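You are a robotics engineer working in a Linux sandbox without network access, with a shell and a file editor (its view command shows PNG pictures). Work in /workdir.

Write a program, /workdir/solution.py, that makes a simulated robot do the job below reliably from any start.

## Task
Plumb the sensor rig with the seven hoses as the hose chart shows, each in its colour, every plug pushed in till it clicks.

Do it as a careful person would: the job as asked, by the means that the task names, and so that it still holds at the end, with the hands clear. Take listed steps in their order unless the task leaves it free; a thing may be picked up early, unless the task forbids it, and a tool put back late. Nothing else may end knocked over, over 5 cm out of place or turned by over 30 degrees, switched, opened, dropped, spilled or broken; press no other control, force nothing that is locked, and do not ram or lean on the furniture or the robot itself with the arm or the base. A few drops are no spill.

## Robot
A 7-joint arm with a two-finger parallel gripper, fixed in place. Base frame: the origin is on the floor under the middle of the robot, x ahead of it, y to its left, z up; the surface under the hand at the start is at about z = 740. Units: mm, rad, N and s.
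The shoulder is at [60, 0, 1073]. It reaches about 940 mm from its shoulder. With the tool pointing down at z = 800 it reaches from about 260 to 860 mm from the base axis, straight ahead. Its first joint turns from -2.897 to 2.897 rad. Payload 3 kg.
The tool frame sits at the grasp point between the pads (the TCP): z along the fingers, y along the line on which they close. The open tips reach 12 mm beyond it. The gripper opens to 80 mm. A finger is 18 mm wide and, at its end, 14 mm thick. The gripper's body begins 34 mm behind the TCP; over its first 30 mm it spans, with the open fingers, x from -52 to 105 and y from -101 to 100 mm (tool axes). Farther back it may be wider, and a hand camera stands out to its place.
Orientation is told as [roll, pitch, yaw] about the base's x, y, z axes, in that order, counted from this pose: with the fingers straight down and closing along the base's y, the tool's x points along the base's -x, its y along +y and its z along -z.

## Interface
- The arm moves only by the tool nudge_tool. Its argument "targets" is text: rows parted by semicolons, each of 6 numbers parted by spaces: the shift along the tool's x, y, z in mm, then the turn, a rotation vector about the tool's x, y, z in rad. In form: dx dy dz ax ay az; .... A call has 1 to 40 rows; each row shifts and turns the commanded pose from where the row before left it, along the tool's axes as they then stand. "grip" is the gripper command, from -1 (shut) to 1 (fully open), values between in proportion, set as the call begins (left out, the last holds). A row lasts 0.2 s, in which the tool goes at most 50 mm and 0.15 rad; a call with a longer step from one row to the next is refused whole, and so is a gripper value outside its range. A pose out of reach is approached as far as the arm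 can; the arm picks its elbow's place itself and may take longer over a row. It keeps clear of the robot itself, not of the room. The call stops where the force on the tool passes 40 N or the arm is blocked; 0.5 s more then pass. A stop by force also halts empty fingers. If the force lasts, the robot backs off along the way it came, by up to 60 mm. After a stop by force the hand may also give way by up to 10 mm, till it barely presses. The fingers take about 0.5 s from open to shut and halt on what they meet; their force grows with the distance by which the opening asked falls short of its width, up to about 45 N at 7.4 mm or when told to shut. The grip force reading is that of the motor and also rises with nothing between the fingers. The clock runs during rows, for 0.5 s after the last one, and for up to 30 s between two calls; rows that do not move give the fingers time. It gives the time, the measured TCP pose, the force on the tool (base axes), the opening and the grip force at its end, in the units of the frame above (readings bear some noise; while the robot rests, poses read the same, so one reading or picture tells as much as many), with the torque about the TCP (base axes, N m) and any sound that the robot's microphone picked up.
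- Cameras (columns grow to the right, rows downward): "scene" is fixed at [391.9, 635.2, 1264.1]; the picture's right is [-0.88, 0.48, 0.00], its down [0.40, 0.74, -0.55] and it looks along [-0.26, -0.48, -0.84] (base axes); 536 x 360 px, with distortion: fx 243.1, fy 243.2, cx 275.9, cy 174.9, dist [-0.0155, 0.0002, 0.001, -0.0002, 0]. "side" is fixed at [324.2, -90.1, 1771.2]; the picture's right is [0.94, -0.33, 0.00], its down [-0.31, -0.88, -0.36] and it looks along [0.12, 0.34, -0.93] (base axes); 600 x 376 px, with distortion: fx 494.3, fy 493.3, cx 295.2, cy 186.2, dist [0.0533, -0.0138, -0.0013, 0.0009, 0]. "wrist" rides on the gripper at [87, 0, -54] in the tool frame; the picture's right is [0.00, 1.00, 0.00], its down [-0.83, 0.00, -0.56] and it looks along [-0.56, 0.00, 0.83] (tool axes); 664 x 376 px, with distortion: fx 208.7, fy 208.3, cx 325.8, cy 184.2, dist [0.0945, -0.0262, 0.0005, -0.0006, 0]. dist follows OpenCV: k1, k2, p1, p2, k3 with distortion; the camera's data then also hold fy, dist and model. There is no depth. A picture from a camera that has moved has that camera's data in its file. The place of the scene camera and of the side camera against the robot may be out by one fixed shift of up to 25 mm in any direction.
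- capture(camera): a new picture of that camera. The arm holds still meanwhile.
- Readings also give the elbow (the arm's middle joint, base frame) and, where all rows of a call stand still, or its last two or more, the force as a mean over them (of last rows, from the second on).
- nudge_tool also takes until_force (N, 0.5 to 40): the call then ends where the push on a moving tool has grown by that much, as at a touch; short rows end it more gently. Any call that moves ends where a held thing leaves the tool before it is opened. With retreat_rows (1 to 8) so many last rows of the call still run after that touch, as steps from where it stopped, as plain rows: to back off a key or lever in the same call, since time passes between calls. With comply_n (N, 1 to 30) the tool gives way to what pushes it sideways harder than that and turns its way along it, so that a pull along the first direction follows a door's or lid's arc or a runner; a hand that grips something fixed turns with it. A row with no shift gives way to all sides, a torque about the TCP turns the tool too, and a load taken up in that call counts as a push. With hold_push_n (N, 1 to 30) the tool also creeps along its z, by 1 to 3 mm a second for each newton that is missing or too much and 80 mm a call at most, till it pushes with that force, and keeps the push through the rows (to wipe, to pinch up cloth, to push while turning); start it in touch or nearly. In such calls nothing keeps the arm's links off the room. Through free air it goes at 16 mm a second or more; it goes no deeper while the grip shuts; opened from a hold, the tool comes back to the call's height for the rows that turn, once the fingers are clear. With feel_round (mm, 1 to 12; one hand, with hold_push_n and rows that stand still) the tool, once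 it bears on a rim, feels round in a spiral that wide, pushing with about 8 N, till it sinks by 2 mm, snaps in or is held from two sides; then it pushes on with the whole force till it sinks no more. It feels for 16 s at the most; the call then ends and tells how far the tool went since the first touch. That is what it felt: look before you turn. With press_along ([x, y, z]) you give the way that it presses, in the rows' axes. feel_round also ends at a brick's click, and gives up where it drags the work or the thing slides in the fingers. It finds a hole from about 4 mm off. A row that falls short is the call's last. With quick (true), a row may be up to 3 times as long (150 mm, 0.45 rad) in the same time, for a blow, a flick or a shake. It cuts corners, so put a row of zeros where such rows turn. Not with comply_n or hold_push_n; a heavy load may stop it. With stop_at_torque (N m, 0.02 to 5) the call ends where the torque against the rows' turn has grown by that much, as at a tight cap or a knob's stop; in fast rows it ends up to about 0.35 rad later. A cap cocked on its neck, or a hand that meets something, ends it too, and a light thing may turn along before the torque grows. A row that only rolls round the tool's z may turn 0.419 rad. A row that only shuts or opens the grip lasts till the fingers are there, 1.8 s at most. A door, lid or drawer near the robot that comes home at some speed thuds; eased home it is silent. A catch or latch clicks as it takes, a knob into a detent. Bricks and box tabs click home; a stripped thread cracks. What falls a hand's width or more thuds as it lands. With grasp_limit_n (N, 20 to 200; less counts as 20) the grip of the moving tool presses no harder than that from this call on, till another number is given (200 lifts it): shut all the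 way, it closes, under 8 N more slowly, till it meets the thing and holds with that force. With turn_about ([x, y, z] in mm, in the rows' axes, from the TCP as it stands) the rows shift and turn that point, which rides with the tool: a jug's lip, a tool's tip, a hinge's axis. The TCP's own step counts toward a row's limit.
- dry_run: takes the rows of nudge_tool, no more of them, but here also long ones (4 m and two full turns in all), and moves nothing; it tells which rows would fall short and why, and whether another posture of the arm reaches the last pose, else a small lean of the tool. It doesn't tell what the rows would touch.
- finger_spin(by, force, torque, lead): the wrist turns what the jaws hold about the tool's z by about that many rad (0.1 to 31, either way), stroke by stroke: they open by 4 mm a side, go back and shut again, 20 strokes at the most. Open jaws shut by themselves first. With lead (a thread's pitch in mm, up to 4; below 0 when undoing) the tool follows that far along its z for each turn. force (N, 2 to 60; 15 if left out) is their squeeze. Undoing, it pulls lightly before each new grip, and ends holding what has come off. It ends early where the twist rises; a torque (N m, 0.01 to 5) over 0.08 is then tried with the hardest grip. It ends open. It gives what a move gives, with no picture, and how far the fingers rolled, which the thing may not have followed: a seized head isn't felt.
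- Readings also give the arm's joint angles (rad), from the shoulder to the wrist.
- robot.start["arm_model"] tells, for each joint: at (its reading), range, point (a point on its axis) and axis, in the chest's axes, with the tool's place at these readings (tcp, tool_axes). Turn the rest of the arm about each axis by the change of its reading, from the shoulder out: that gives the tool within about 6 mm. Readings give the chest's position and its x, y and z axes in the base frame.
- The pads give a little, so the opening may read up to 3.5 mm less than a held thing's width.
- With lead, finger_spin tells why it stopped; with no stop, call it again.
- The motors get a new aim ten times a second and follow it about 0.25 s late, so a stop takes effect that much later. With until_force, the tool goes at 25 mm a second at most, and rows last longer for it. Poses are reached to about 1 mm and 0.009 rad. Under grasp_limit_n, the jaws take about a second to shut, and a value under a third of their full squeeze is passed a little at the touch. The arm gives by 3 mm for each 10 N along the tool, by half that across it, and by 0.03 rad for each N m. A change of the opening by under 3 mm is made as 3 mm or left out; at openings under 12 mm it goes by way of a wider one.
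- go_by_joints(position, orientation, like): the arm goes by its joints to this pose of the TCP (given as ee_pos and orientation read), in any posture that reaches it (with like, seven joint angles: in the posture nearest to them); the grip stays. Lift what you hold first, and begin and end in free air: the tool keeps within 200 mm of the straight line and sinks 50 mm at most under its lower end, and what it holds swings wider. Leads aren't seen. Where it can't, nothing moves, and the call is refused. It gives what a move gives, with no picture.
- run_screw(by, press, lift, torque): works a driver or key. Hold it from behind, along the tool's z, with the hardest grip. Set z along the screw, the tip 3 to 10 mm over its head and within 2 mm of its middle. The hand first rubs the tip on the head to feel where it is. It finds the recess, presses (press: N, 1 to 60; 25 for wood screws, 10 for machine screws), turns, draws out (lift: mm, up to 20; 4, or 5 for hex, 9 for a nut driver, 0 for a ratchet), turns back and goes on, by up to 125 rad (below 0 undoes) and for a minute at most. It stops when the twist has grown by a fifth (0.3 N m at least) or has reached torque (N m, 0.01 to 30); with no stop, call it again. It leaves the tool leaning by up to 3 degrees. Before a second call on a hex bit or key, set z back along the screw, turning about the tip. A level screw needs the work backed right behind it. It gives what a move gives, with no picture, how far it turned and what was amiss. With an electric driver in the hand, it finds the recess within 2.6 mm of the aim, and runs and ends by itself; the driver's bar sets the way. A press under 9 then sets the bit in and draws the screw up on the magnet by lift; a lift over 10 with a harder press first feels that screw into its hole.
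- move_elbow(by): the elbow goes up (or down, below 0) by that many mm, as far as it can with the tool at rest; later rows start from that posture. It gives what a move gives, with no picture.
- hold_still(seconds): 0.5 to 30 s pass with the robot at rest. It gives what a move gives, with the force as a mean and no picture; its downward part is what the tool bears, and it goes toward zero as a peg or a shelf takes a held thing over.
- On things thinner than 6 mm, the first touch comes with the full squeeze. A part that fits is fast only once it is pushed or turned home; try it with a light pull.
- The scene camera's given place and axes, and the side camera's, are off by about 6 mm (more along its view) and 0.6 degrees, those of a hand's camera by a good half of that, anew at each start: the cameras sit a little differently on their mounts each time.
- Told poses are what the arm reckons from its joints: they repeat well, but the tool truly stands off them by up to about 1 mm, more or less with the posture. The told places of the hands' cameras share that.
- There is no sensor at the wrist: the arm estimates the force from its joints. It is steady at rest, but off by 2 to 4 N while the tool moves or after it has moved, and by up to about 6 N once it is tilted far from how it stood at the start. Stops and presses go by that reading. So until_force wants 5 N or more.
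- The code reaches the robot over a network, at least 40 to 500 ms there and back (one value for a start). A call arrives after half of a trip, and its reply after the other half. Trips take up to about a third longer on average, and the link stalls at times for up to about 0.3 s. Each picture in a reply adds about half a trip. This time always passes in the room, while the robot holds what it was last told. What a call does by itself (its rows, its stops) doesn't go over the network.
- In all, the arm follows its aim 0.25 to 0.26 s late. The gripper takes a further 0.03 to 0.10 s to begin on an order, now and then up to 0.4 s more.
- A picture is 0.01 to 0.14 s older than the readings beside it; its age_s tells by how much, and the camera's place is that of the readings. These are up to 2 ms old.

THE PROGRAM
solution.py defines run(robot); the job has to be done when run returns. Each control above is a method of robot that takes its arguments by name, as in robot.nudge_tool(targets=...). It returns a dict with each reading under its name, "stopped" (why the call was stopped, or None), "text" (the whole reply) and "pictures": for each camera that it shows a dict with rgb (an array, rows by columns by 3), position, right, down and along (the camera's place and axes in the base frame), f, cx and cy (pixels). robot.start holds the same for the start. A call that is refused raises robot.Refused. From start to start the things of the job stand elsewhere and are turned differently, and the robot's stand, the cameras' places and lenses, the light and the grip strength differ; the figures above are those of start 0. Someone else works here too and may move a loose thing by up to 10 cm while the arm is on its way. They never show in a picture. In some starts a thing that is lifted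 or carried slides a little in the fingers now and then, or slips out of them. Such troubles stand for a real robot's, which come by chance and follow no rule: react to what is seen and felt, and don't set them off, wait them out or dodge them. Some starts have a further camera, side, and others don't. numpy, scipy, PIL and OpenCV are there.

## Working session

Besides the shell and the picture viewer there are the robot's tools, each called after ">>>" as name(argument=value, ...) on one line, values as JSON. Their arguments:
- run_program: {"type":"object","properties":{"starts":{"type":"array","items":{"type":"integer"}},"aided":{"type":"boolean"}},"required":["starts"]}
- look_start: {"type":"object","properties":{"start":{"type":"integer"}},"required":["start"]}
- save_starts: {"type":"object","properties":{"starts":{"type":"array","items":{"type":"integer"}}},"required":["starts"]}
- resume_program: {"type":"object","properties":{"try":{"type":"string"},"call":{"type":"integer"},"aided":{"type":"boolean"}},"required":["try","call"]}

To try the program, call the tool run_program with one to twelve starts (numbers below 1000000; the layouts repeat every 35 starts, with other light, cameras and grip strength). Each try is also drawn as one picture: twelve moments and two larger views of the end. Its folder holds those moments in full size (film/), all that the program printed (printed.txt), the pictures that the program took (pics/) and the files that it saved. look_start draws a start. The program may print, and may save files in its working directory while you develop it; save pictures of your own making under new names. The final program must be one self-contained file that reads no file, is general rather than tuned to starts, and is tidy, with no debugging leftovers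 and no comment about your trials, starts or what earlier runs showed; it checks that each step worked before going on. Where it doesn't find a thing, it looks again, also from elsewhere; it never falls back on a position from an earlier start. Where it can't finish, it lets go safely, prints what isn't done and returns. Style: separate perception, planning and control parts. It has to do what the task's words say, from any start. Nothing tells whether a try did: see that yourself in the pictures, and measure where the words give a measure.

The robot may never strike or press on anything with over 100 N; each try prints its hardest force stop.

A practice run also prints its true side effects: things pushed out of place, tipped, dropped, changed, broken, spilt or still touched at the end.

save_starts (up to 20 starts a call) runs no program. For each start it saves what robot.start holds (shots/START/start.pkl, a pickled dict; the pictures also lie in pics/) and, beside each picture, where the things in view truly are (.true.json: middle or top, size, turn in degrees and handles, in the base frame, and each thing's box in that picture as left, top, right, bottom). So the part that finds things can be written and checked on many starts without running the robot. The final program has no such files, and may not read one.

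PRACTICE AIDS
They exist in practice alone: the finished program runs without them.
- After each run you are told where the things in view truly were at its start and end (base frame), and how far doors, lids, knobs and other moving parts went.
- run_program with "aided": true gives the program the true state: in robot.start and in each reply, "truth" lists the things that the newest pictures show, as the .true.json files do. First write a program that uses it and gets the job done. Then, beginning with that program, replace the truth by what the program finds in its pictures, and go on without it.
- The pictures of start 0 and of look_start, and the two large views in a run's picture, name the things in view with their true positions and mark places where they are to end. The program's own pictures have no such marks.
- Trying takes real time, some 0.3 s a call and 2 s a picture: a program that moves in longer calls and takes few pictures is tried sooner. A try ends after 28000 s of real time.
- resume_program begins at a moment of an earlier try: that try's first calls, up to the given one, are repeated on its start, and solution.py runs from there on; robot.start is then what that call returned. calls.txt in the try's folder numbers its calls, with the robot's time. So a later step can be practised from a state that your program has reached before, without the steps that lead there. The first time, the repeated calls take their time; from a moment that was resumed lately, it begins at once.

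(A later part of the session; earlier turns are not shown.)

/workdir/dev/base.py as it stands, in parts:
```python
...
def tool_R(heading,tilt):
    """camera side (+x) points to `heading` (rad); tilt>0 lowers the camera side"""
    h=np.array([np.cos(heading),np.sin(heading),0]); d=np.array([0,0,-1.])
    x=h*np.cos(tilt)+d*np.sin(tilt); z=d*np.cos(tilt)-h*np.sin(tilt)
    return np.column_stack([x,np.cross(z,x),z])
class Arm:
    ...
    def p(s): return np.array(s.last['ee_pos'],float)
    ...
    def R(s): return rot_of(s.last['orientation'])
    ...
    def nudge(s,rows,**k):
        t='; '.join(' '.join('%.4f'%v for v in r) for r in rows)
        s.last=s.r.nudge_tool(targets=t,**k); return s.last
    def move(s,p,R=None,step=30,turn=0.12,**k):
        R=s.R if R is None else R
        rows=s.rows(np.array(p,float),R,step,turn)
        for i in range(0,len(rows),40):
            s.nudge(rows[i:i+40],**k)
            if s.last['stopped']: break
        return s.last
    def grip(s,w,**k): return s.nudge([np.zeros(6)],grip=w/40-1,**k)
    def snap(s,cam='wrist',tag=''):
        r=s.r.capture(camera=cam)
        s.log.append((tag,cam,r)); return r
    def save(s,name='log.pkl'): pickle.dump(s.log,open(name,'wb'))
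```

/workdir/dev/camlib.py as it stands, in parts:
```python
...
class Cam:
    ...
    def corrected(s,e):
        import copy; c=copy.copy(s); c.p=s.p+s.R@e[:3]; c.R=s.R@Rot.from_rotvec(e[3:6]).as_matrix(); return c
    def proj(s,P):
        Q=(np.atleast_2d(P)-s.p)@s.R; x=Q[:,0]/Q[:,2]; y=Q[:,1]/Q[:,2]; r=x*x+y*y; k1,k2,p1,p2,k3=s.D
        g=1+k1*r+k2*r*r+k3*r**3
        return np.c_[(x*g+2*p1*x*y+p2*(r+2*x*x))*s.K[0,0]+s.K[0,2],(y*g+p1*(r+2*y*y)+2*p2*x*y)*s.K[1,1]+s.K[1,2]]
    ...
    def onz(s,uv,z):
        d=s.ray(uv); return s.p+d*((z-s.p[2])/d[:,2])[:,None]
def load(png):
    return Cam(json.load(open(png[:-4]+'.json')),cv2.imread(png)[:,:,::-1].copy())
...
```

View /workdir/view/a.png

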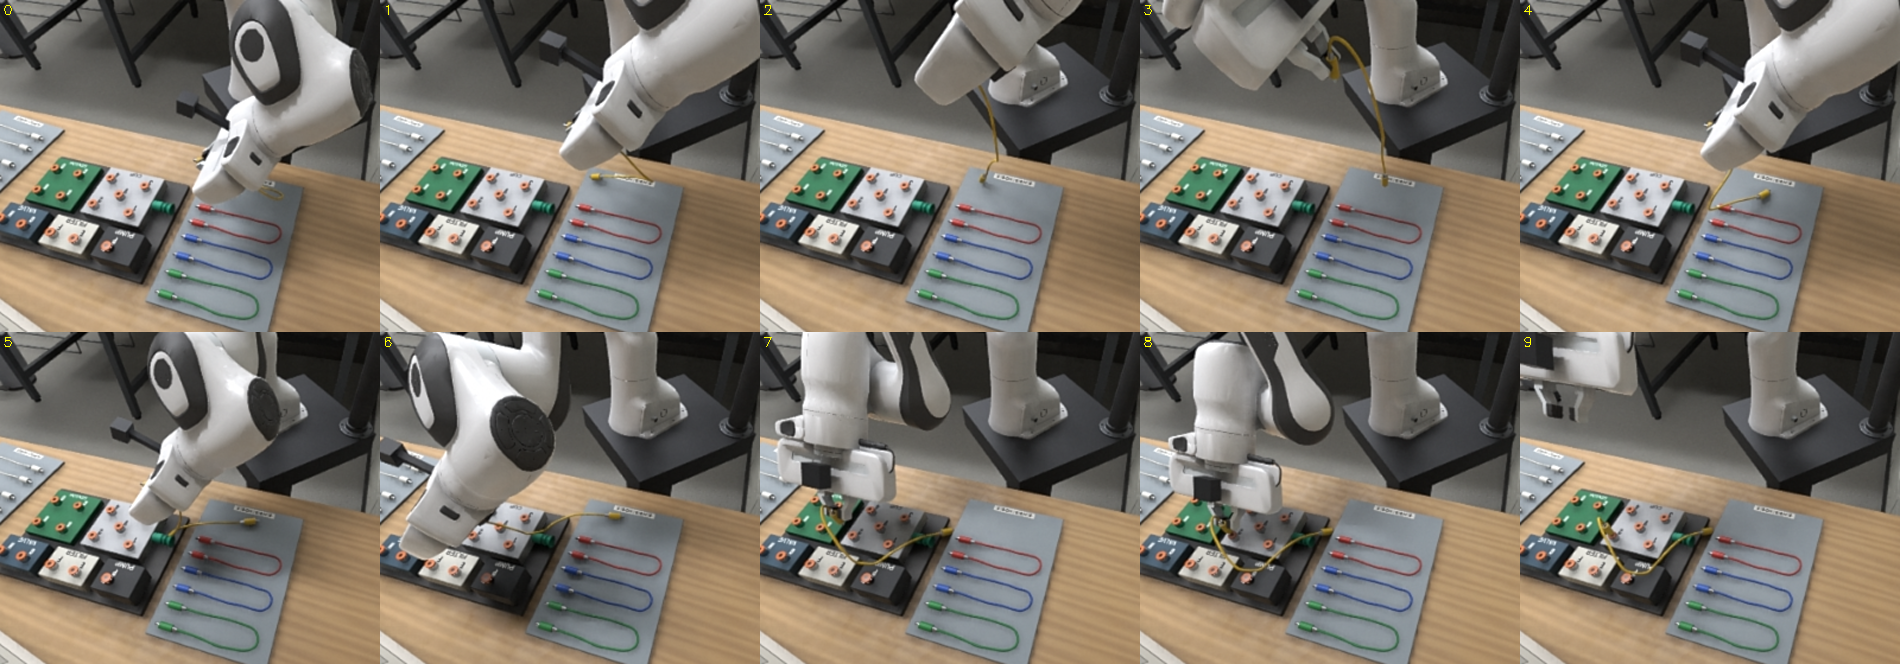

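```bash
cd /workdir; cat > dev/wire.py <<'E'
import sys; sys.path.insert(0,'/workdir/dev')
from camlib import *
from scipy.optimize import least_squares
e=np.load('/workdir/dev/rig1.npz')['e']
FW=np.radians(45.09); V=np.array([478.7,223.76,0]); Rz=Rot.from_euler('z',FW).as_matrix()
C={n:load(f'/workdir/runs/003_start0/pics/{n:03d}_wrist.png').corrected(e) for n in (5,10,12,17,28)}
off={5:(0,0),10:(900,0),12:(0,509),17:(900,509),28:(0,1018)}
def tri(name,*obs):
    o=[(C[n],(np.array([x,y])-off[n]+.5)*664/900-.5) for n,x,y in obs]
    r=least_squares(lambda p:np.concatenate([c.proj(p)[0]-u for c,u in o]),V+[0,0,780])
    print(name,(Rz.T@(r.x-V)).round(1),np.abs(r.fun).max().round(1))
tri('cup near right',(5,424,162),(10,1310,120),(12,331,686),(17,1391,642))
tri('cup near left',(5,554,155),(10,1550,102),(17,1541,742),(28,233,1231))
tri('cup far right',(5,430,279),(12,446,793),(17,1302,782))
tri('cup far left',(5,554,273),(12,592,657))
tri('sens near right',(5,284,169),(10,1065,124))
tri('sens near left',(5,395,167),(10,1262,119),(17,1350,619),(12,318,715))
tri('sens far left',(5,402,277),(17,1271,760),(12,432,810))
tri('sens far right',(5,297,283),(17,1122,679))
tri('plate near right',(5,276,157),(10,1044,88),(12,217,813))
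tri('plate near left',(5,587,143),(10,1616,57),(17,1574,747),(28,340,1206))
tri('valve far right',(17,1056,776),(12,414,964))
tri('valve far left',(17,1190,834),(12,484,897),(5,381,358))
tri('filter far right',(5,401,355),(12,503,881),(17,1214,849))
tri('filter far left',(5,489,351),(12,591,805),(17,1321,906))
tri('pump far right',(12,628,788),(17,1339,911),(5,513,355))
tri('pump far left',(12,734,702),(17,1413,968))
tri('pump near left',(12,673,634),(5,593,293),(10,1536,288))
tri('bellows',(5,595,212),(10,1584,195),(28,335,1336),(17,1527,826),(12,574,527))
tri('cmat near right',(5,605,74),(28,370,1094),(17,1656,686))
tri('cmat near left',(5,832,58),(28,745,1068))
tri('cmat far right',(5,602,364),(12,741,697),(10,1518,337))
tri('wmat near left',(5,208,72),(12,88,797))
tri('wmat far left',(5,215,367),(10,1097,336),(17,957,707),(12,363,997))
tri('chart bottom right',(12,437,1000),(17,996,797))
E
python3 dev/wire.py; python3 - <<'E'
import sys; sys.path.insert(0,'/workdir/dev')
from camlib import *
e=np.load('/workdir/dev/rig1.npz')['e']
c=load('/workdir/runs/003_start0/pics/005_wrist.png').corrected(e)
FW=np.radians(45.09); V=np.array([478.7,223.76,0]); Rz=Rot.from_euler('z',FW).as_matrix()
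for n,(x,y) in dict(cfl=(809,361),cfr=(602,364),cnl=(832,58),cnr=(605,74),wnl=(208,72),wfl=(215,367),wfr=(8,360)).items(): print(n,(Rz.T@(c.onz([(x*664/900,y*664/900)],748)[0]-V)).round())
E
```

```text
cup near right [-64.9 -61.9 779.4] 0.7
cup near left [-65.5  61.7 781.2] 0.5
cup far right [ 42.1 -63.7 794. ] 3.7
cup far left [ 46.8  57.7 792.2] 0.2
sens near right [ -65.  -197.8  773.9] 0.4
sens near left [-64.2 -91.7 763. ] 1.6
sens far left [ 47.8 -90.4 772. ] 0.4
sens far right [  48.1 -197.   773.9] 0.4
plate near right [ -80.7 -216.   753.1] 1.1
plate near left [-80.4 104.5 754.5] 1.0
valve far right [ 125.5 -203.   786.8] 0.1
valve far left [ 123.9 -113.3  787. ] 1.5
filter far right [122.3 -92.2 790.7] 0.9
filter far left [113.6  -6.  804.6] 1.9
pump far right [131.9  19.8 784.7] 2.7
pump far left [124.8  88.7 800.9] 2.3
pump near left [ 80.4 109.3 764.8] 3.6
bellows [ -9.5 103.2 774.3] 3.5
cmat near right [-146.1  125.2  746.7] 1.4
cmat near left [-144.7  339.   749.6] 1.5
cmat far right [161.4 123.5 750.1] 2.5
wmat near left [-164.3 -272.3  747.2] 0.4
wmat far left [ 136.1 -298.6  754. ] 2.3
chart bottom right [ 198.1 -259.3  751. ] 1.3
cfl [162. 341. 748.]
cfr [161. 126. 748.]
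cnl [-147.  342.  748.]
cnr [-147.  125.  748.]
wnl [-164. -271.  748.]
wfl [ 142. -303.  748.]
wfr [ 120. -515.  748.]
```

```bash
cd /workdir; cat > dev/wire2.py <<'E'
import sys; sys.path.insert(0,'/workdir/dev')
from camlib import *
import itertools
e=np.load('/workdir/dev/rig1.npz')['e']
FW=np.radians(45.09); V=np.array([478.7,223.76,0]); Rz=Rot.from_euler('z',FW).as_matrix()
B=[(-81,135,-216,104,740,752),(-65,55,-62,62,752,780),(-65,51,-200,-94,752,770),(76,128,-205,-115,752,784),(76,128,-93,-7,752,784),(72,130,16,92,752,794),(-11,11,62,104,756,778)]
out=[]
for f in ('003_start0/pics/012','003_start0/pics/017','004_start0/pics/005','003_start0/pics/022'):
    c=load(f'/workdir/runs/{f}_wrist.png').corrected(e); s=1.4
    im=cv2.resize(c.rgb,None,fx=s,fy=s,interpolation=cv2.INTER_CUBIC); im=(255*(im/255)**.7).astype(np.uint8)
    for b in B:
        pts=np.array(list(itertools.product(b[:2],b[2:4],b[4:])),float)
        for i in range(8):
            for k in (1,2,4):
                if not i&k and (i&1 or k==1):
                    L=np.linspace(pts[i],pts[i|k],12)@Rz.T+V
                    if ((L-c.p)@c.R[:,2]).min()<30: continue
                    cv2.polylines(im,[(((c.proj(L)+.5)*s-.5)*16).astype(np.int32)],False,(255,0,255),1,cv2.LINE_AA,4)
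    out.append(im)
cv2.imwrite('/workdir/view/a.png',np.vstack([np.hstack(out[:2]),np.hstack(out[2:])])[:,:,::-1])
E
python3 dev/wire2.py
```

```text
(no output)
```

View /workdir/view/a.png

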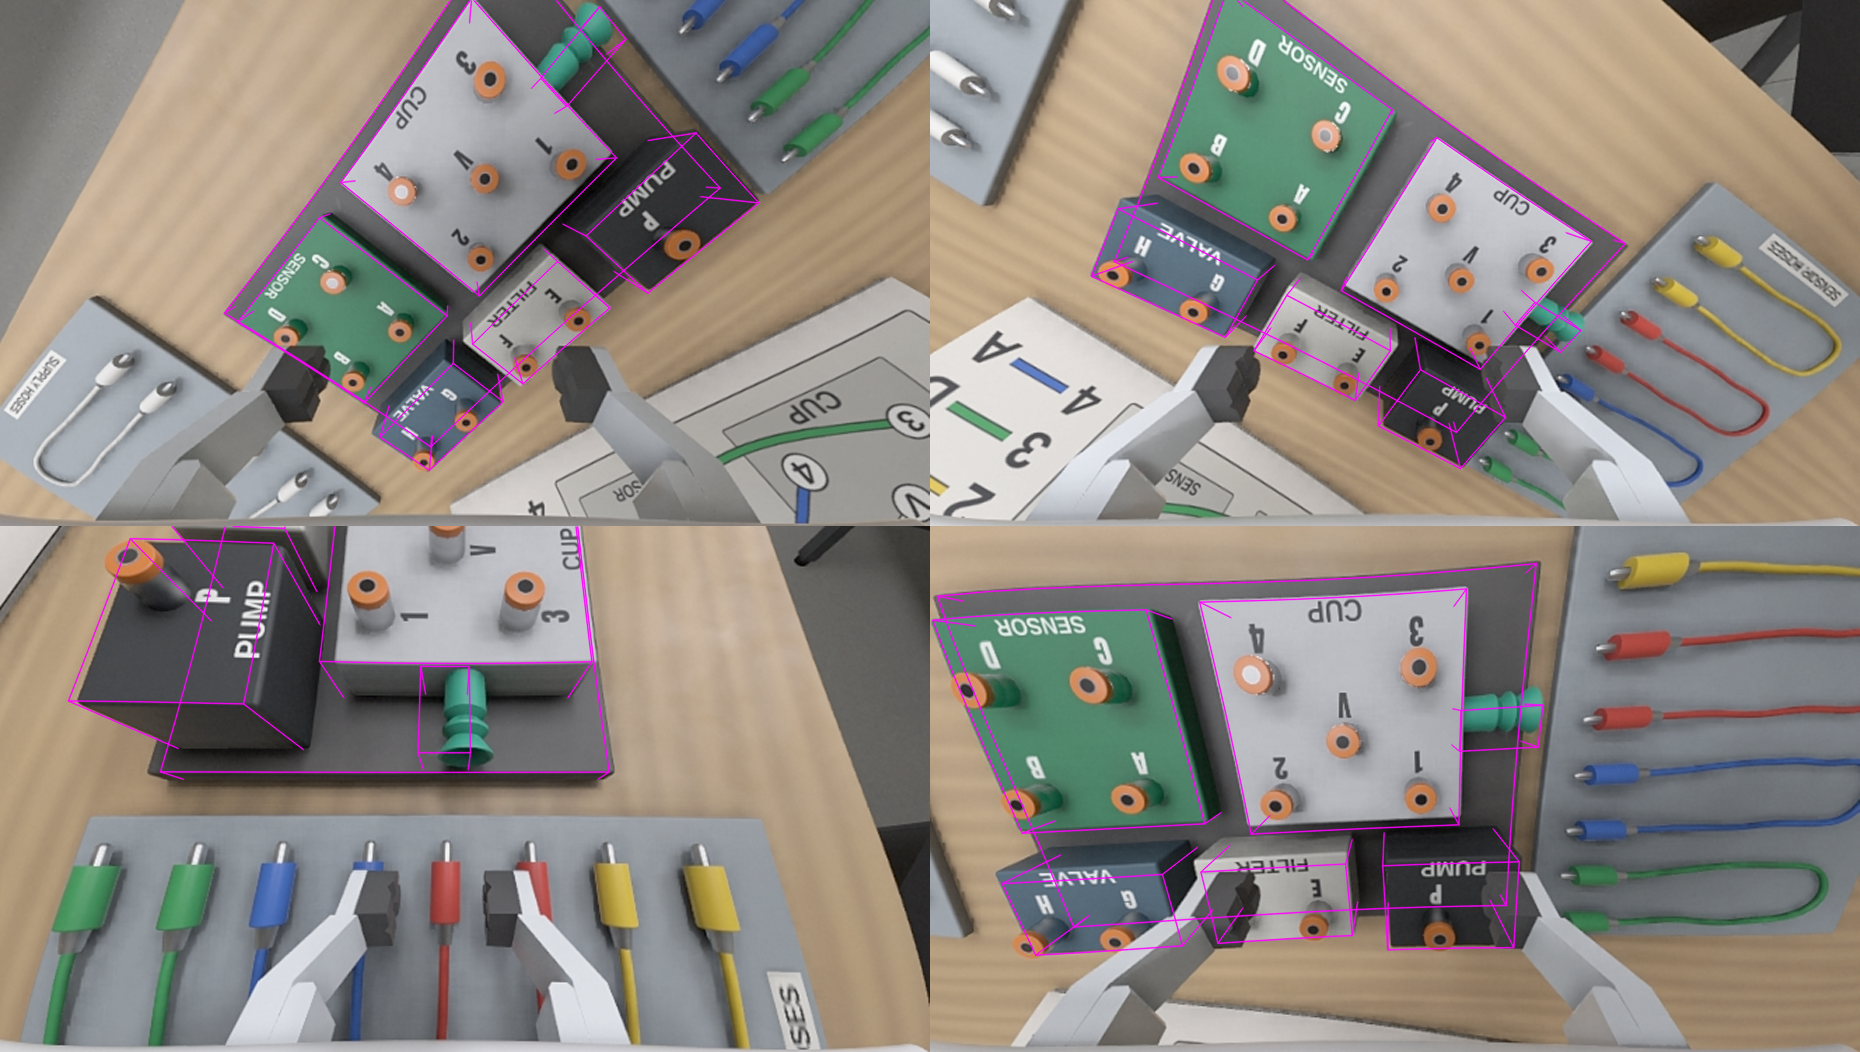

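```bash
cd /workdir; cat > dev/findrig.py <<'E'
import sys; sys.path.insert(0,'/workdir/dev')
from camlib import *
import pickle,time
PORTS={'1':(32,38,796.6),'2':(32,-38,796.6),'3':(-32,38,796.6),'4':(-32,-38,796.6),'V':(0,0,796.6),
'A':(28,-119.3,786.3),'B':(28,-175.4,786.3),'C':(-30,-119.3,786.3),'D':(-30,-175.4,786.3),
'P':(107.6,46,810.4),'E':(107.6,-26,800.4),'F':(107.6,-74,800.4),'G':(107.6,-136.2,800.4),'H':(107.6,-184.3,800.4)}
def orange(rgb):
    f=rgb.astype(np.float32); r,g,b=f[...,0],f[...,1],f[...,2]
    return np.clip(np.minimum(r-g,2.5*(g-b)+10),0,None)/(r+g+b+40)
def find(c):
    res=3.; xs=np.arange(100,1000,res); ys=np.arange(-650,800,res)
    X,Y=np.meshgrid(xs,ys); o=orange(c.rgb); maps={}
    for z in set(p[2] for p in PORTS.values()):
        P=np.c_[X.ravel(),Y.ravel(),np.full(X.size,z)]; Q=(P-c.p)@c.R
        ok=(Q[:,2]>40)&(np.hypot(Q[:,0],Q[:,1])<1.8*Q[:,2]); uv=c.proj(P); uv[~ok]=-9
        uv=uv.reshape(*X.shape,2).astype(np.float32)
        m=cv2.remap(o,uv[...,0],uv[...,1],cv2.INTER_LINEAR)
        m=cv2.GaussianBlur(m,(0,0),1.3); m=m-cv2.morphologyEx(m,cv2.MORPH_OPEN,np.ones((9,9)))
        maps[z]=np.pad(np.clip((cv2.GaussianBlur(m,(0,0),1.)-.01)/.05,0,1),80)
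    best=(0,)
    for yaw in np.radians(np.arange(-180,180,2.)):
        s=np.zeros(X.shape,np.float32)
        for f,l,z in PORTS.values():
            i=int(round((f*np.sin(yaw)+l*np.cos(yaw))/res))+80; j=int(round((f*np.cos(yaw)-l*np.sin(yaw))/res))+80
            s+=maps[z][i:i+X.shape[0],j:j+X.shape[1]]
        s=cv2.GaussianBlur(s,(0,0),1); _,v,_,(j,i)=cv2.minMaxLoc(s)
        if v>best[0]: best=(v,xs[j],ys[i],np.degrees(yaw))
    return best
if __name__=='__main__':
    out={}
    for i in range(35):
        s=pickle.load(open(f'/workdir/shots/{i}/start.pkl','rb')); t=time.time()
        r={k:find(Cam(p)) for k,p in s['pictures'].items()}
        print(i,*['%s %.1f (%.0f %.0f %.0f)'%(k,*v) for k,v in r.items()])
        out[i]=r['wrist'][1:] if r['wrist'][0]>7 else max(r.values())[1:]
    pickle.dump(out,open('/workdir/dev/rigs.pkl','wb'))
E
time python3 dev/findrig.py
```

```text
0 scene 13.5 (475 205 46) wrist 10.7 (466 223 44) side 13.9 (478 235 46)
1 scene 13.5 (466 -110 8) wrist 13.9 (460 -128 8) side 13.9 (445 -116 8)
2 scene 13.5 (472 202 46) wrist 10.8 (457 217 46) side 13.9 (457 217 46)
3 scene 12.6 (628 -38 8) wrist 13.9 (604 -44 6) side 11.1 (619 -44 6)
4 scene 12.6 (499 166 56) wrist 13.6 (481 175 56) side 11.2 (484 178 56)
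5 scene 13.8 (460 -92 0) wrist 11.0 (448 -98 0) side 13.9 (457 -98 0)
6 scene 11.1 (451 235 46) wrist 12.7 (418 235 46) side 13.8 (427 253 46)
7 scene 13.5 (451 226 42) wrist 8.6 (454 208 42) side 13.9 (451 223 42)
8 scene 10.0 (511 319 40) wrist 13.9 (508 274 38) side 13.5 (511 268 38)
9 scene 11.3 (475 280 48) wrist 13.6 (466 280 50) side 11.8 (475 295 48)
10 scene 12.8 (556 -128 2) wrist 13.5 (520 -128 2) side 13.4 (538 -140 2)
11 scene 13.3 (553 244 42) wrist 13.6 (538 223 42) side 9.1 (559 223 40)
12 scene 13.1 (535 232 50) wrist 6.3 (529 220 50) side 13.6 (532 217 50)
13 scene 13.4 (547 232 46) wrist 13.7 (523 223 46) side 13.6 (529 226 46)
14 scene 12.5 (436 283 36) wrist 13.8 (430 298 34) side 13.9 (424 298 34)
15 scene 13.0 (643 -14 -12) wrist 13.7 (619 -41 -12) side 13.2 (622 -41 -12)
16 scene 13.6 (649 -44 0) wrist 13.9 (637 -56 0) side 13.7 (640 -50 0)
17 scene 12.1 (436 304 46) wrist 12.9 (427 298 46) side 13.4 (424 307 46)
18 scene 13.0 (475 298 48) wrist 13.9 (457 292 50) side 13.9 (472 301 50)
19 scene 11.8 (517 325 40) wrist 12.8 (505 322 40) side 13.9 (514 343 40)
20 scene 13.7 (502 250 52) wrist 14.0 (490 238 52) side 12.3 (490 232 52)
21 scene 13.7 (475 -74 2) wrist 13.7 (457 -98 0) side 12.8 (457 -89 2)
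22 scene 11.7 (502 376 62) wrist 13.8 (496 325 62) side 12.4 (508 331 62)
23 scene 13.1 (499 169 36) wrist 13.9 (490 193 36) side 10.9 (484 187 36)
24 scene 13.6 (490 -113 -4) wrist 10.0 (466 -134 -4) side 13.9 (472 -131 -4)
25 scene 13.2 (496 -146 4) wrist 13.9 (481 -158 4) side 9.7 (475 -158 4)
26 scene 12.9 (475 298 58) wrist 7.8 (460 298 60) side 13.9 (463 304 58)
27 scene 12.6 (484 199 44) wrist 11.9 (481 199 44) side 13.9 (490 205 44)
28 scene 12.2 (487 286 40) wrist 13.8 (481 262 40) side 10.2 (490 256 40)
29 scene 13.8 (700 -98 -18) wrist 12.6 (676 -92 -18) side 12.0 (691 -119 -18)
30 scene 13.1 (514 223 48) wrist 13.5 (487 196 48) side 14.0 (490 205 48)
31 scene 13.2 (436 352 34) wrist 12.6 (421 346 34) side 11.8 (439 361 34)
32 scene 13.6 (514 301 46) wrist 13.7 (499 307 46) side 12.4 (508 304 46)
33 scene 13.7 (406 271 48) wrist 13.6 (400 268 48) side 13.9 (400 271 48)
34 scene 13.1 (514 238 58) wrist 11.9 (517 202 58) side 13.9 (520 193 58)
real	0m57.594s
user	0m53.155s
sys	0m2.785s
```

```bash
cd /workdir; cat > dev/feas.py <<'E'
import sys; sys.path.insert(0,'/workdir/dev')
from base import *; from kin import *; from findrig import PORTS
from scipy.spatial import ConvexHull
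import itertools
rigs=pickle.load(open('/workdir/dev/rigs.pkl','rb'))
def hull(prof,y): return ConvexHull([(x,s*y,z) for x,z in prof for s in(-1,1)]).equations
PARTS={'body':hull([(21,-34),(-21,-34),(32,-95),(-32,-95),(32,-126),(-32,-126)],102),
'box':hull([(-52,-45),(-20,-45),(-52,-95),(-20,-95)],23),
'cam':hull([(97,-47),(77,-61),(90,-80),(110,-66)],22),
'stalk':hull([(90,-63),(93,-72),(28,-92),(30,-101)],10),
'fing':hull([(9,12),(-9,12),(11,-34),(-11,-34)],22)}
def clear(p,R,pts,parts=PARTS):
    q=(pts-p)@R
    return min((q@E[:,:3].T+E[:,3]).max(1).min() for E in parts.values())
B=[(-81,140,-217,106,752),(-65,54,-62,62,780),(-65,51,-200,-94,770),(70,127,-205,-115,784),(70,127,-93,-7,784),(69,128,16,92,794),(-21,5,62,106,781)]
blk=np.concatenate([[(f,l,b[4]) for f in np.linspace(b[0],b[1],int((b[1]-b[0])/5)+1) for l in np.linspace(b[2],b[3],int((b[3]-b[2])/5)+1)] for b in B])
def ring(c,r,z): return [(c[0]+r*np.cos(t),c[1]+r*np.sin(t),c[2]+z) for t in np.arange(0,6.28,.52)]
def post(n): return np.array(ring(PORTS[n],8,0)+ring(PORTS[n],8,-8))
def plug(n): return np.array(ring(PORTS[n],6.5,10)+ring(PORTS[n],6.5,21.5)+ring(PORTS[n],3,30)+ring(PORTS[n],2,36))
if __name__=='__main__':
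    phi=np.radians(float(sys.argv[1])); HS=range(0,360,15)
    K=Kin(pickle.load(open('/workdir/shots/0/start.pkl','rb')))
    print('hdg ',*['%7d'%h for h in HS])
    for n,P in PORTS.items():
        row=[];row2=[]
        for h in HS:
            R=tool_R(np.radians(h),phi); off=np.array([9*np.cos(np.radians(h)),9*np.sin(np.radians(h)),17]); p=np.array(P)+off
            c=clear(p,R,np.concatenate([blk]+[post(m) for m in PORTS if m!=n]))
            bad=''.join(m for m in PORTS if m!=n and clear(p,R,plug(m))<2)
            ok=0
            if c>0:
              for i,(x,y,yaw) in rigs.items():
                Z=Rot.from_euler('z',yaw,degrees=True).as_matrix(); pw=Z@p+[x,y,0]; Rw=Z@R
                az=np.arctan2(pw[1],pw[0]); hw=np.radians(h+yaw)
                q=np.array([az,0.3,0,2,0,0.9,(az-(hw-np.pi)+3.927)%(2*np.pi)-3.927])
                q,_=K.ik(pw,tool_R(hw,phi/2),q,20); q,o=K.ik(pw,Rw,q,40,0.1); ok+=o and abs(q[2])<0.9
            row.append('%3d/%-3d'%(c,ok) if c>0 else '   x   '); row2.append('%-7s'%(bad if c>0 else ''))
        print(n,'  ',*row); print('    ',*row2,flush=True)
E
time python3 dev/feas.py 41
```

```text
hdg        0      15      30      45      60      75      90     105     120     135     150     165     180     195     210     225     240     255     270     285     300     315     330     345
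1     14/34    5/33    0/23    7/4    10/0    11/4    13/9    13/7    13/4    13/2    13/2    13/1    13/1     6/3     4/10    3/28    4/33    4/35   12/35    1/35     x       x      1/35    7/34 
     P       PE      PE      P       P       P                               3       3       4               V       23V     23V     V       VE      VE      4                       2P      P      
2     15/34    5/32     x       x       x       x      5/11    3/7     3/3     3/1     4/3     6/1    13/1    13/3    12/16    3/32    3/35    3/35    3/35    1/35     x       x      2/35    7/34 
     P       F                                       V       VP      VP      14V     14V     V               3       4       4C      C               BF      F                       E       P      
3       x       x       x     11/4    13/0    13/0    13/2    13/1    13/1    13/1    13/0    13/0    14/2    13/13   13/23   14/28   10/32    8/35   12/35    4/35    4/35    3/35    1/35     x   
                             1                                                                                       4       4               2       V       V       V       14V     14V            
4       x       x       x       x      4/0     3/0     3/2     8/1    10/1    14/0    13/0    13/1    14/3    13/14   13/26   14/32   12/35    7/35    3/35    3/35    4/35    4/35    1/35    1/35 
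                                     V       V       V       1               3       3                                                               D               A       2A      2       1      
V       x       x       x       x       x     10/2     7/4     6/3    12/2    13/1    13/0    13/1    13/0    13/5    13/18   12/29    3/34     x       x       x      1/35     x       x       x   
                                             1P      13P     3       3       3       3       3               4       4       4       4                               2                              
A     11/34    2/23     x       x       x       x       x       x       x       x       x      9/3    14/4     9/6     4/27    4/34    5/35   11/35   14/35   12/35    0/35     x       x      2/35 
             2GH                                                                             VCD     4CD     4C      C       BC      B       BH      BDH     BDG     BG                      F      
B     11/32    2/15     x       x       x       x       x       x       x      2/7     4/5     9/10   14/8    13/14   13/32   13/35   13/35   13/35   13/35   13/35   11/34   13/34    9/33    7/32 
             H                                                               AD      D       D       CD      CD      D       D                               H       H       GH      GH      G      
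C       x       x       x       x       x       x       x       x      2/2    14/0    13/0    13/1    13/0    13/9    13/26   14/32   13/35   13/35   14/35   13/35    6/35     x       x       x   
                                                                     24      4V      4       4                               D       D       BD      BD      D       D                              
D       x       x       x       x       x       x       x       x      4/3    14/1    13/2    13/3    13/2    13/13   13/31   14/35   13/35   13/35   13/35   13/35   13/35   14/35    4/35     x   
                                                                     C       C                                                                                               B       B              
P     13/30   13/31   13/25   13/2    13/3    13/16   14/25   13/21   13/14   13/9    13/11   13/7     7/10    2/11    2/11    2/31    2/35    1/35     x      1/35   13/35   13/33   13/33   13/30 
                                                                                                     3       3V      V       2       2                                                              
E     13/28   13/28   13/14   13/3    12/15     x       x       x       x      4/13    2/12     x       x       x      7/18    3/33    2/35    0/35     x      1/35   13/35   14/32   12/30   13/28 
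                     P       P       P                                       2P      P                               G       A       2AF     FG              FG      F               G              
F     13/26   13/27   12/5    14/6    12/23     x       x       x       x       x       x      1/13    6/20    8/13    8/24    4/34    4/35    0/35     x      1/35   13/32   13/29   13/25   13/25 
                     P               E                                                                               2H      BG      BG      GH              GH      G       G       H              
G     13/24   13/20   13/2    14/14   13/29    0/34     x      0/26     x       x      7/18    6/20    7/22    8/21    8/33   13/35   13/35   13/35   13/35   13/34   13/26   13/22   12/20   13/21 
                     E       F       F       EF              EF                      E       C       C       D               H       H       H       H       H       H       H                      
H     13/19   13/15   12/3    13/22   13/33    0/35     x      0/28    4/24    3/28    4/21    6/26    7/24   13/27   13/33   13/35   13/35   13/35   14/32   13/26   13/20   14/16   13/14   13/16 
                     F       G       G       FG              FG      G       AG      AF      D       D                                                                                              
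real	1m7.297s
user	0m57.116s
sys	0m0.355s
```

```bash
cd /workdir; sed -i 's/HS=range(0,360,15)/HS=range(0,360,30)/' dev/feas.py; (python3 dev/feas.py 25 > /tmp/f25 &  python3 dev/feas.py 15 > /tmp/f15; wait); sleep 3; cat /tmp/f25 /tmp/f15 | grep -v '^ *$'
```

```text
hdg        0      30      60      90     120     150     180     210     240     270     300     330
1     15/35   12/24   10/22   14/32   14/29   14/30   12/33   14/29   14/35   14/35    9/35   12/35 
                     P                                                               PF             
2     15/35    7/13    4/29   14/35   14/31   14/35   12/34   14/35   14/35   14/35   11/35   14/35 
                     P                                                       F       G              
3     11/35   14/21   14/7    14/18   13/14   14/20   14/25   14/30   14/35   14/35   14/35   14/35 
     P                                                                                              
4     12/35   14/9    14/18   14/25   14/16   14/30   14/23   14/32   14/35   14/35   14/35   14/35 
     E                                                                                              
V     11/35    3/16   14/19   15/29   14/23   14/32   12/32   14/31   14/35   15/35   14/35   10/35 
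     E       P                                                                               F      
A     14/35   11/15    3/35    6/35    6/34   14/35   14/35   14/35   14/35   15/35   14/35    8/35 
             2H      4EG     VF      4       2                       H       G       G       FH     
B     14/33   14/22    5/35   13/35   14/35   14/35   14/35   14/35   14/35   15/35   13/35   14/35 
                     FH      2G                                                      H       G      
C     10/33   12/14    6/31    6/33   14/27   14/33   15/28   14/33   14/35   15/35   14/35   14/35 
     G       4       2       V       2       4                                                      
D     10/33   11/23   14/35   13/35   14/34   14/35   15/30   14/34   14/35   15/35   14/35   14/35 
     H                       4                                                                      
P     15/34   14/27   14/28   15/35   14/35   14/35   14/35   14/35   14/35   15/35   14/35   14/34 
                                                             V       2       F                      
E     15/34   14/17   14/31   14/35   14/35   13/35   14/35   11/35   14/35   14/35   14/35   11/34 
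             P                               P       4               A       G                      
F     15/34   11/9    14/34    6/35   14/35   11/35   14/35   14/35   14/35   14/35   14/35   14/34 
                             P       1       V                       B       H                      
G     15/33   14/12   14/35   14/35   14/35   14/35   14/35   11/35   14/35   14/35   14/35   11/32 
                             E       2                                                              
H     15/32   11/20   14/35   14/35   14/35   11/35   14/35   14/35   14/35   15/35   14/33   14/30 
                             F                                                                      
hdg        0      30      60      90     120     150     180     210     240     270     300     330
1     17/35   11/27    8/31   15/35   13/35   16/35   12/35   15/35   13/35   14/35    9/35   11/35 
                     P                                                               P              
2     17/35   13/23   13/35   15/35   16/35   16/35   11/35   16/35   16/35   16/35   13/35   14/35 
                     P                                                               G              
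3     11/35   15/23   16/23   15/33   15/35   16/33   16/33   16/35   16/35   15/35   16/35   16/35 
4     12/35   16/17   16/31   15/35   16/35   16/35   16/34   16/35   16/35   16/35   16/35   16/35 
V     11/35   16/21   16/33   15/35   16/35   16/35   11/35   16/35   16/35   15/35   16/35   16/35 
             P                                                                                      
A     16/35   14/33   12/35   16/35   16/35   15/35   16/35   16/35   15/35   15/35   12/35   15/35 
             H       4EG                     2                       H       G               H      
B     16/33   15/34   12/35   16/35   15/35   15/35   16/35   16/35   15/35   16/35   12/35   15/35 
                     FH      G                                               H                      
C     16/33   15/30   15/35   16/35   16/35   16/35   16/35   15/35   16/35   15/35   15/35   16/35 
             4                       2       4                                                      
D     16/35   15/34   15/35   16/35   16/35   15/35   16/35   15/35   16/35   16/35   16/35   16/35 
P     17/35   16/29   16/32   16/35   16/35   16/35   16/35   16/35   16/35   16/35   16/35   16/35 
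E     17/35   12/26   15/34   17/35   16/35   13/35   16/35   11/35   16/35   17/35   16/35   11/35 
             P                               P                                                      
F     17/35   11/21   16/35   17/35   16/35   11/35   16/35   14/35   16/35   17/35   16/35   15/35 
                             P                                                                      
G     17/35   15/29   16/35   17/35   16/35   15/35   16/35   11/35   16/35   16/35   16/35   11/35 
H     17/35   11/31   16/35   16/35   16/35   11/35   16/35   14/35   16/35   17/35   16/35   15/35 
```

```bash
cd /workdir; cat > dev/e5.py <<'E'
FW=np.radians(45.09); V=np.array([478.7,223.76,796.8])
fw=np.array([np.cos(FW),np.sin(FW),0]); lf=np.array([-fw[1],fw[0],0]); UP=np.array([0,0,1.])
PORTS={'1':(32,38,0),'2':(32,-38,0),'3':(-32,38,0),'4':(-32,-38,0),'V':(0,0,0),'A':(28.2,-119.3,-10.4),'B':(28.2,-175.5,-10.4),'C':(-30,-119.3,-10.4),'D':(-30,-175.5,-10.4)}
def port(n): f,l,z=PORTS[n]; return V+f*fw+l*lf+z*UP
def run(robot):
    a=Arm(robot)
    def st(tag,col):
        T=[t for t in a.last['truth'] if t['name']==col+' hose plug']; T.sort(key=lambda t:np.linalg.norm(t['centre']-a.p))
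        t=T[0]; o=T[-1]
        print(tag,'F',a.last.get('mean force',a.last['force']),'w',a.last['grip_width'],a.last['gripper_force'],'tcp',a.p,'in hand',(a.R.T@(t['centre']-a.p)).round(1),'tilt',t['tilt'],t['foot_top_z'],'| other',o['centre'],o['tilt'],a.last.get('heard',''),(a.last['stopped'] or '')[:50])
    for col,c,deg,pn in (('yellow',[316,285,754.3],45,'4'),('red',[367,336,754.3],25,'1')):
        h=np.radians(-44.5); ax=np.array([np.cos(h),np.sin(h),0]); th=np.radians(deg)
        c=np.array(c)
        R=tool_R(h,-th)
        low=12*np.cos(th)+9*np.sin(th)
        tcp=c-ax*6+UP*(low+1-6.5)
        a.grip(28,grasp_limit_n=200)
        a.move(a.p*[1,1,0]+UP*960)
        a.move(tcp+UP*150,R); a.snap('wrist'); a.move(tcp+UP*15,R); a.move(tcp,R,step=5)
        a.grip(0); st('shut',col)
        g=a.R.T@(c-a.p); d=a.R.T@ax; tip=g+d*21; print('g',g,'tip',tip)
        a.move(a.p+UP*120)
        hd=FW+np.radians(270); hv=np.array([np.cos(hd),np.sin(hd),0]); phi=np.radians(20)
        R2=tool_R(hd,phi); P=port(pn)
        a.move(P+UP*70-hv*16-R2@tip,R2); a.snap('wrist')
        a.move(P-UP*3-hv*15-R2@tip,R2,step=15,until_force=8); st('beside',col)
        a.grip(0,grasp_limit_n=20); st('light',col)
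        piv=tip-d*26.5
        n=int((np.linalg.norm(R2@(tip-piv)*[1,1,0])+4.3)/2+.5)
        for i in range(n):
            a.nudge([np.r_[a.R.T@(hv*2+UP*(0.0 if deg>40 else 0.7)),0,0,0],np.zeros(6),np.zeros(6)]); st('push',col)
        a.snap('wrist'); a.snap('side')
        a.nudge([np.r_[a.R.T@(-hv*1),0,0,0],np.zeros(6)],grip=-1,grasp_limit_n=200); st('firm',col)
        a.nudge([np.r_[a.R.T@(UP*10),0,0,0],np.r_[a.R.T@(hv*11.7),0,0,0]]); st('over',col); a.snap('wrist')
        d=a.R.T@-UP
        a.nudge([np.zeros(6)]*5,hold_push_n=30,feel_round=4,press_along=list(d)); st('pressed',col); print(a.last['text'].split('\n')[8:]); a.snap('wrist')
        a.grip(26); a.move(a.p+UP*40-hv*5); a.move(a.p+UP*100); st('end',col)
    a.snap('side')
    a.save()
E
cat dev/base.py dev/e5.py > solution.py
```

```text
(no output)
```

>>> run_program(starts=[0], aided=true)

```text
start 0: the program ran to its end; ended at 88 s after 65 calls; force stops 0; side effects: none; picture: runs/007_start0/film.png
truly, at the start (base frame, mm): red hose middle [288.0, 388.0, 751.0]; red hose plug middle [340.0, 309.0, 754.0], turned 45.0 degrees; red hose plug middle [367.0, 336.0, 754.0], turned -135.0 degrees; white hose middle [829.0, -22.0, 751.0]; white hose plug middle [756.0, 37.0, 754.0], turned -140.0 degrees; white hose plug middle [785.0, 61.0, 754.0], turned 39.0 degrees; white hose middle [759.0, -79.0, 751.0]; white hose plug middle [686.0, -20.0, 754.0], turned -140.0 degrees; white hose plug middle [716.0, 4.0, 754.0], turned 39.0 degrees; white hose middle [690.0, -136.0, 751.0]; white hose plug middle [617.0, -77.0, 754.0], turned -140.0 degrees; white hose plug middle [646.0, -53.0, 754.0], turned 39.0 degrees; yellow hose middle [237.0, 336.0, 751.0]; yellow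 hose plug middle [289.0, 258.0, 754.0], turned -133.0 degrees; yellow hose plug middle [316.0, 285.0, 754.0], turned -134.0 degrees; green hose middle [390.0, 489.0, 751.0]
truly, at the end (base frame, mm): red hose middle [446.0, 362.0, 778.0]; red hose plug middle [360.0, 296.0, 755.0], turned -33.0 degrees; red hose plug middle [492.0, 264.0, 788.0], turned 30.0 degrees; white hose middle [829.0, -22.0, 751.0]; white hose plug middle [756.0, 37.0, 754.0], turned -140.0 degrees; white hose plug middle [785.0, 61.0, 754.0], turned 39.0 degrees; white hose middle [759.0, -79.0, 751.0]; white hose plug middle [686.0, -20.0, 754.0], turned -140.0 degrees; white hose plug middle [716.0, 4.0, 754.0], turned 39.0 degrees; white hose middle [690.0, -136.0, 751.0]; white hose plug middle [617.0, -77.0, 754.0], turned -140.0 degrees; white hose plug middle [646.0, -53.0, 754.0], turned 39.0 degrees; yellow hose middle [446.0, 265.0, 780.0]; yellow hose plug middle [324.0, 242.0, 757.0], turned 65.0 degrees; yellow hose plug middle [510.0, 157.0, 786.0], turned 140.0 degrees; green hose middle [390.0, 489.0, 751.0]
6] in hand [ 2.1  0.3 11.6] tilt 45 [791.0, 830.0] | other [355.0, 302.0, 759.0] 63  
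push F [0.0, -0.13, 0.18] w 11.8 19.6 tcp [461.  286.9 822.7] in hand [ 1.9  0.7 11.7] tilt 45 [792.0, 831.0] | other [355.0, 302.0, 759.0] 63  
push F [-0.62, -0.07, -0.02] w 11.8 20.6 tcp [463.  285.9 822.4] in hand [ 1.2 -0.1 11.7] tilt 45 [792.0, 831.0] | other [356.0, 301.0, 759.0] 63  
push F [-1.25, -0.82, -0.46] w 11.8 20.2 tcp [464.2 283.8 823.8] in hand [ 1.8 -0.7 11.9] tilt 45 [793.0, 832.0] | other [356.0, 301.0, 759.0] 63  
push F [-1.66, -0.6, -1.02] w 11.8 18.9 tcp [465.4 283.5 824.7] in hand [ 1.4  0.7 11.9] tilt 45 [794.0, 833.0] | other [356.0, 301.0, 759.0] 63  
push F [-0.73, 0.42, -1.7] w 11.8 19.4 tcp [466.4 281.7 824.5] in hand [ 2.1  0.1 11.5] tilt 45 [794.0, 833.0] | other [356.0, 300.0, 759.0] 63  
push F [-2.0, -0.63, -0.88] w 11.8 20.2 tcp [468.1 280.6 825.3] in hand [ 1.5  0.5 11.5] tilt 45 [794.0, 834.0] | other [356.0, 300.0, 759.0] 63  
push F [-1.01, -0.71, -0.82] w 11.8 20.1 tcp [469.5 278.9 826.2] in hand [ 2.1  0.3 11.2] tilt 45 [795.0, 835.0] | other [357.0, 299.0, 759.0] 63  
push F [-1.53, -0.33, 0.21] w 11.8 19.6 tcp [470.7 277.  827.4] in hand [ 1.4 -0.2 11.6] tilt 45 [796.0, 836.0] | other [357.0, 299.0, 759.0] 63  
push F [-1.62, -0.75, 0.47] w 11.8 20.0 tcp [472.8 275.9 828.2] in hand [ 1.2 -0.2 11.5] tilt 45 [797.0, 837.0] | other [357.0, 299.0, 759.0] 63  
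firm F [-2.1, -1.2, 0.4] w 11.3 45.1 tcp [471.6 276.4 828.1] in hand [ 1.7  0.  11.2] tilt 45 [797.0, 836.0] | other [357.0, 299.0, 759.0] 63  
over F [-0.7, -1.6, -1.1] w 11.3 45.1 tcp [479.6 268.1 837.9] in hand [ 1.4 -0.2 11.1] tilt 45 [807.0, 846.0] | other [358.0, 297.0, 760.0] 61  
pressed F [1.05, -1.24, 11.68] w 11.3 45.2 tcp [489.7 264.2 804.8] in hand [ 1.  -0.1 10.1] tilt 49 [776.0, 813.0] | other [360.0, 296.0, 758.0] 70  stopped in row 5: it sank and bears again, or is h
['joint angles: [0.48, 0.417, 0.014, 2.265, 0.565, 0.644, -2.351]', 'elbow: [239.9, 95.1, 1328.0]', "joints allow a turn about the tool's z of: [4.712, -2.443]", 'the tool went since the first touch: [8.5, -3.3, -10.1]', 'chest position: [-0.3, 0.1, 1073.1]', 'chest axes: [[1.0, 0.0, 0.0001], [0.0, 1.0, 0.0001], [-0.0001, -0.0001, 1.0]]', 'stopped in row 5: it sank and bears again, or is held from two sides; the commanded pose is now the measured one']
end F [0.6, -1.2, -1.9] w 26.5 0.0 tcp [486.7 267.9 944.2] in hand [ 59.5  -1.  144.6] tilt 79 [776.0, 801.0] | other [360.0, 296.0, 755.0] 85
```

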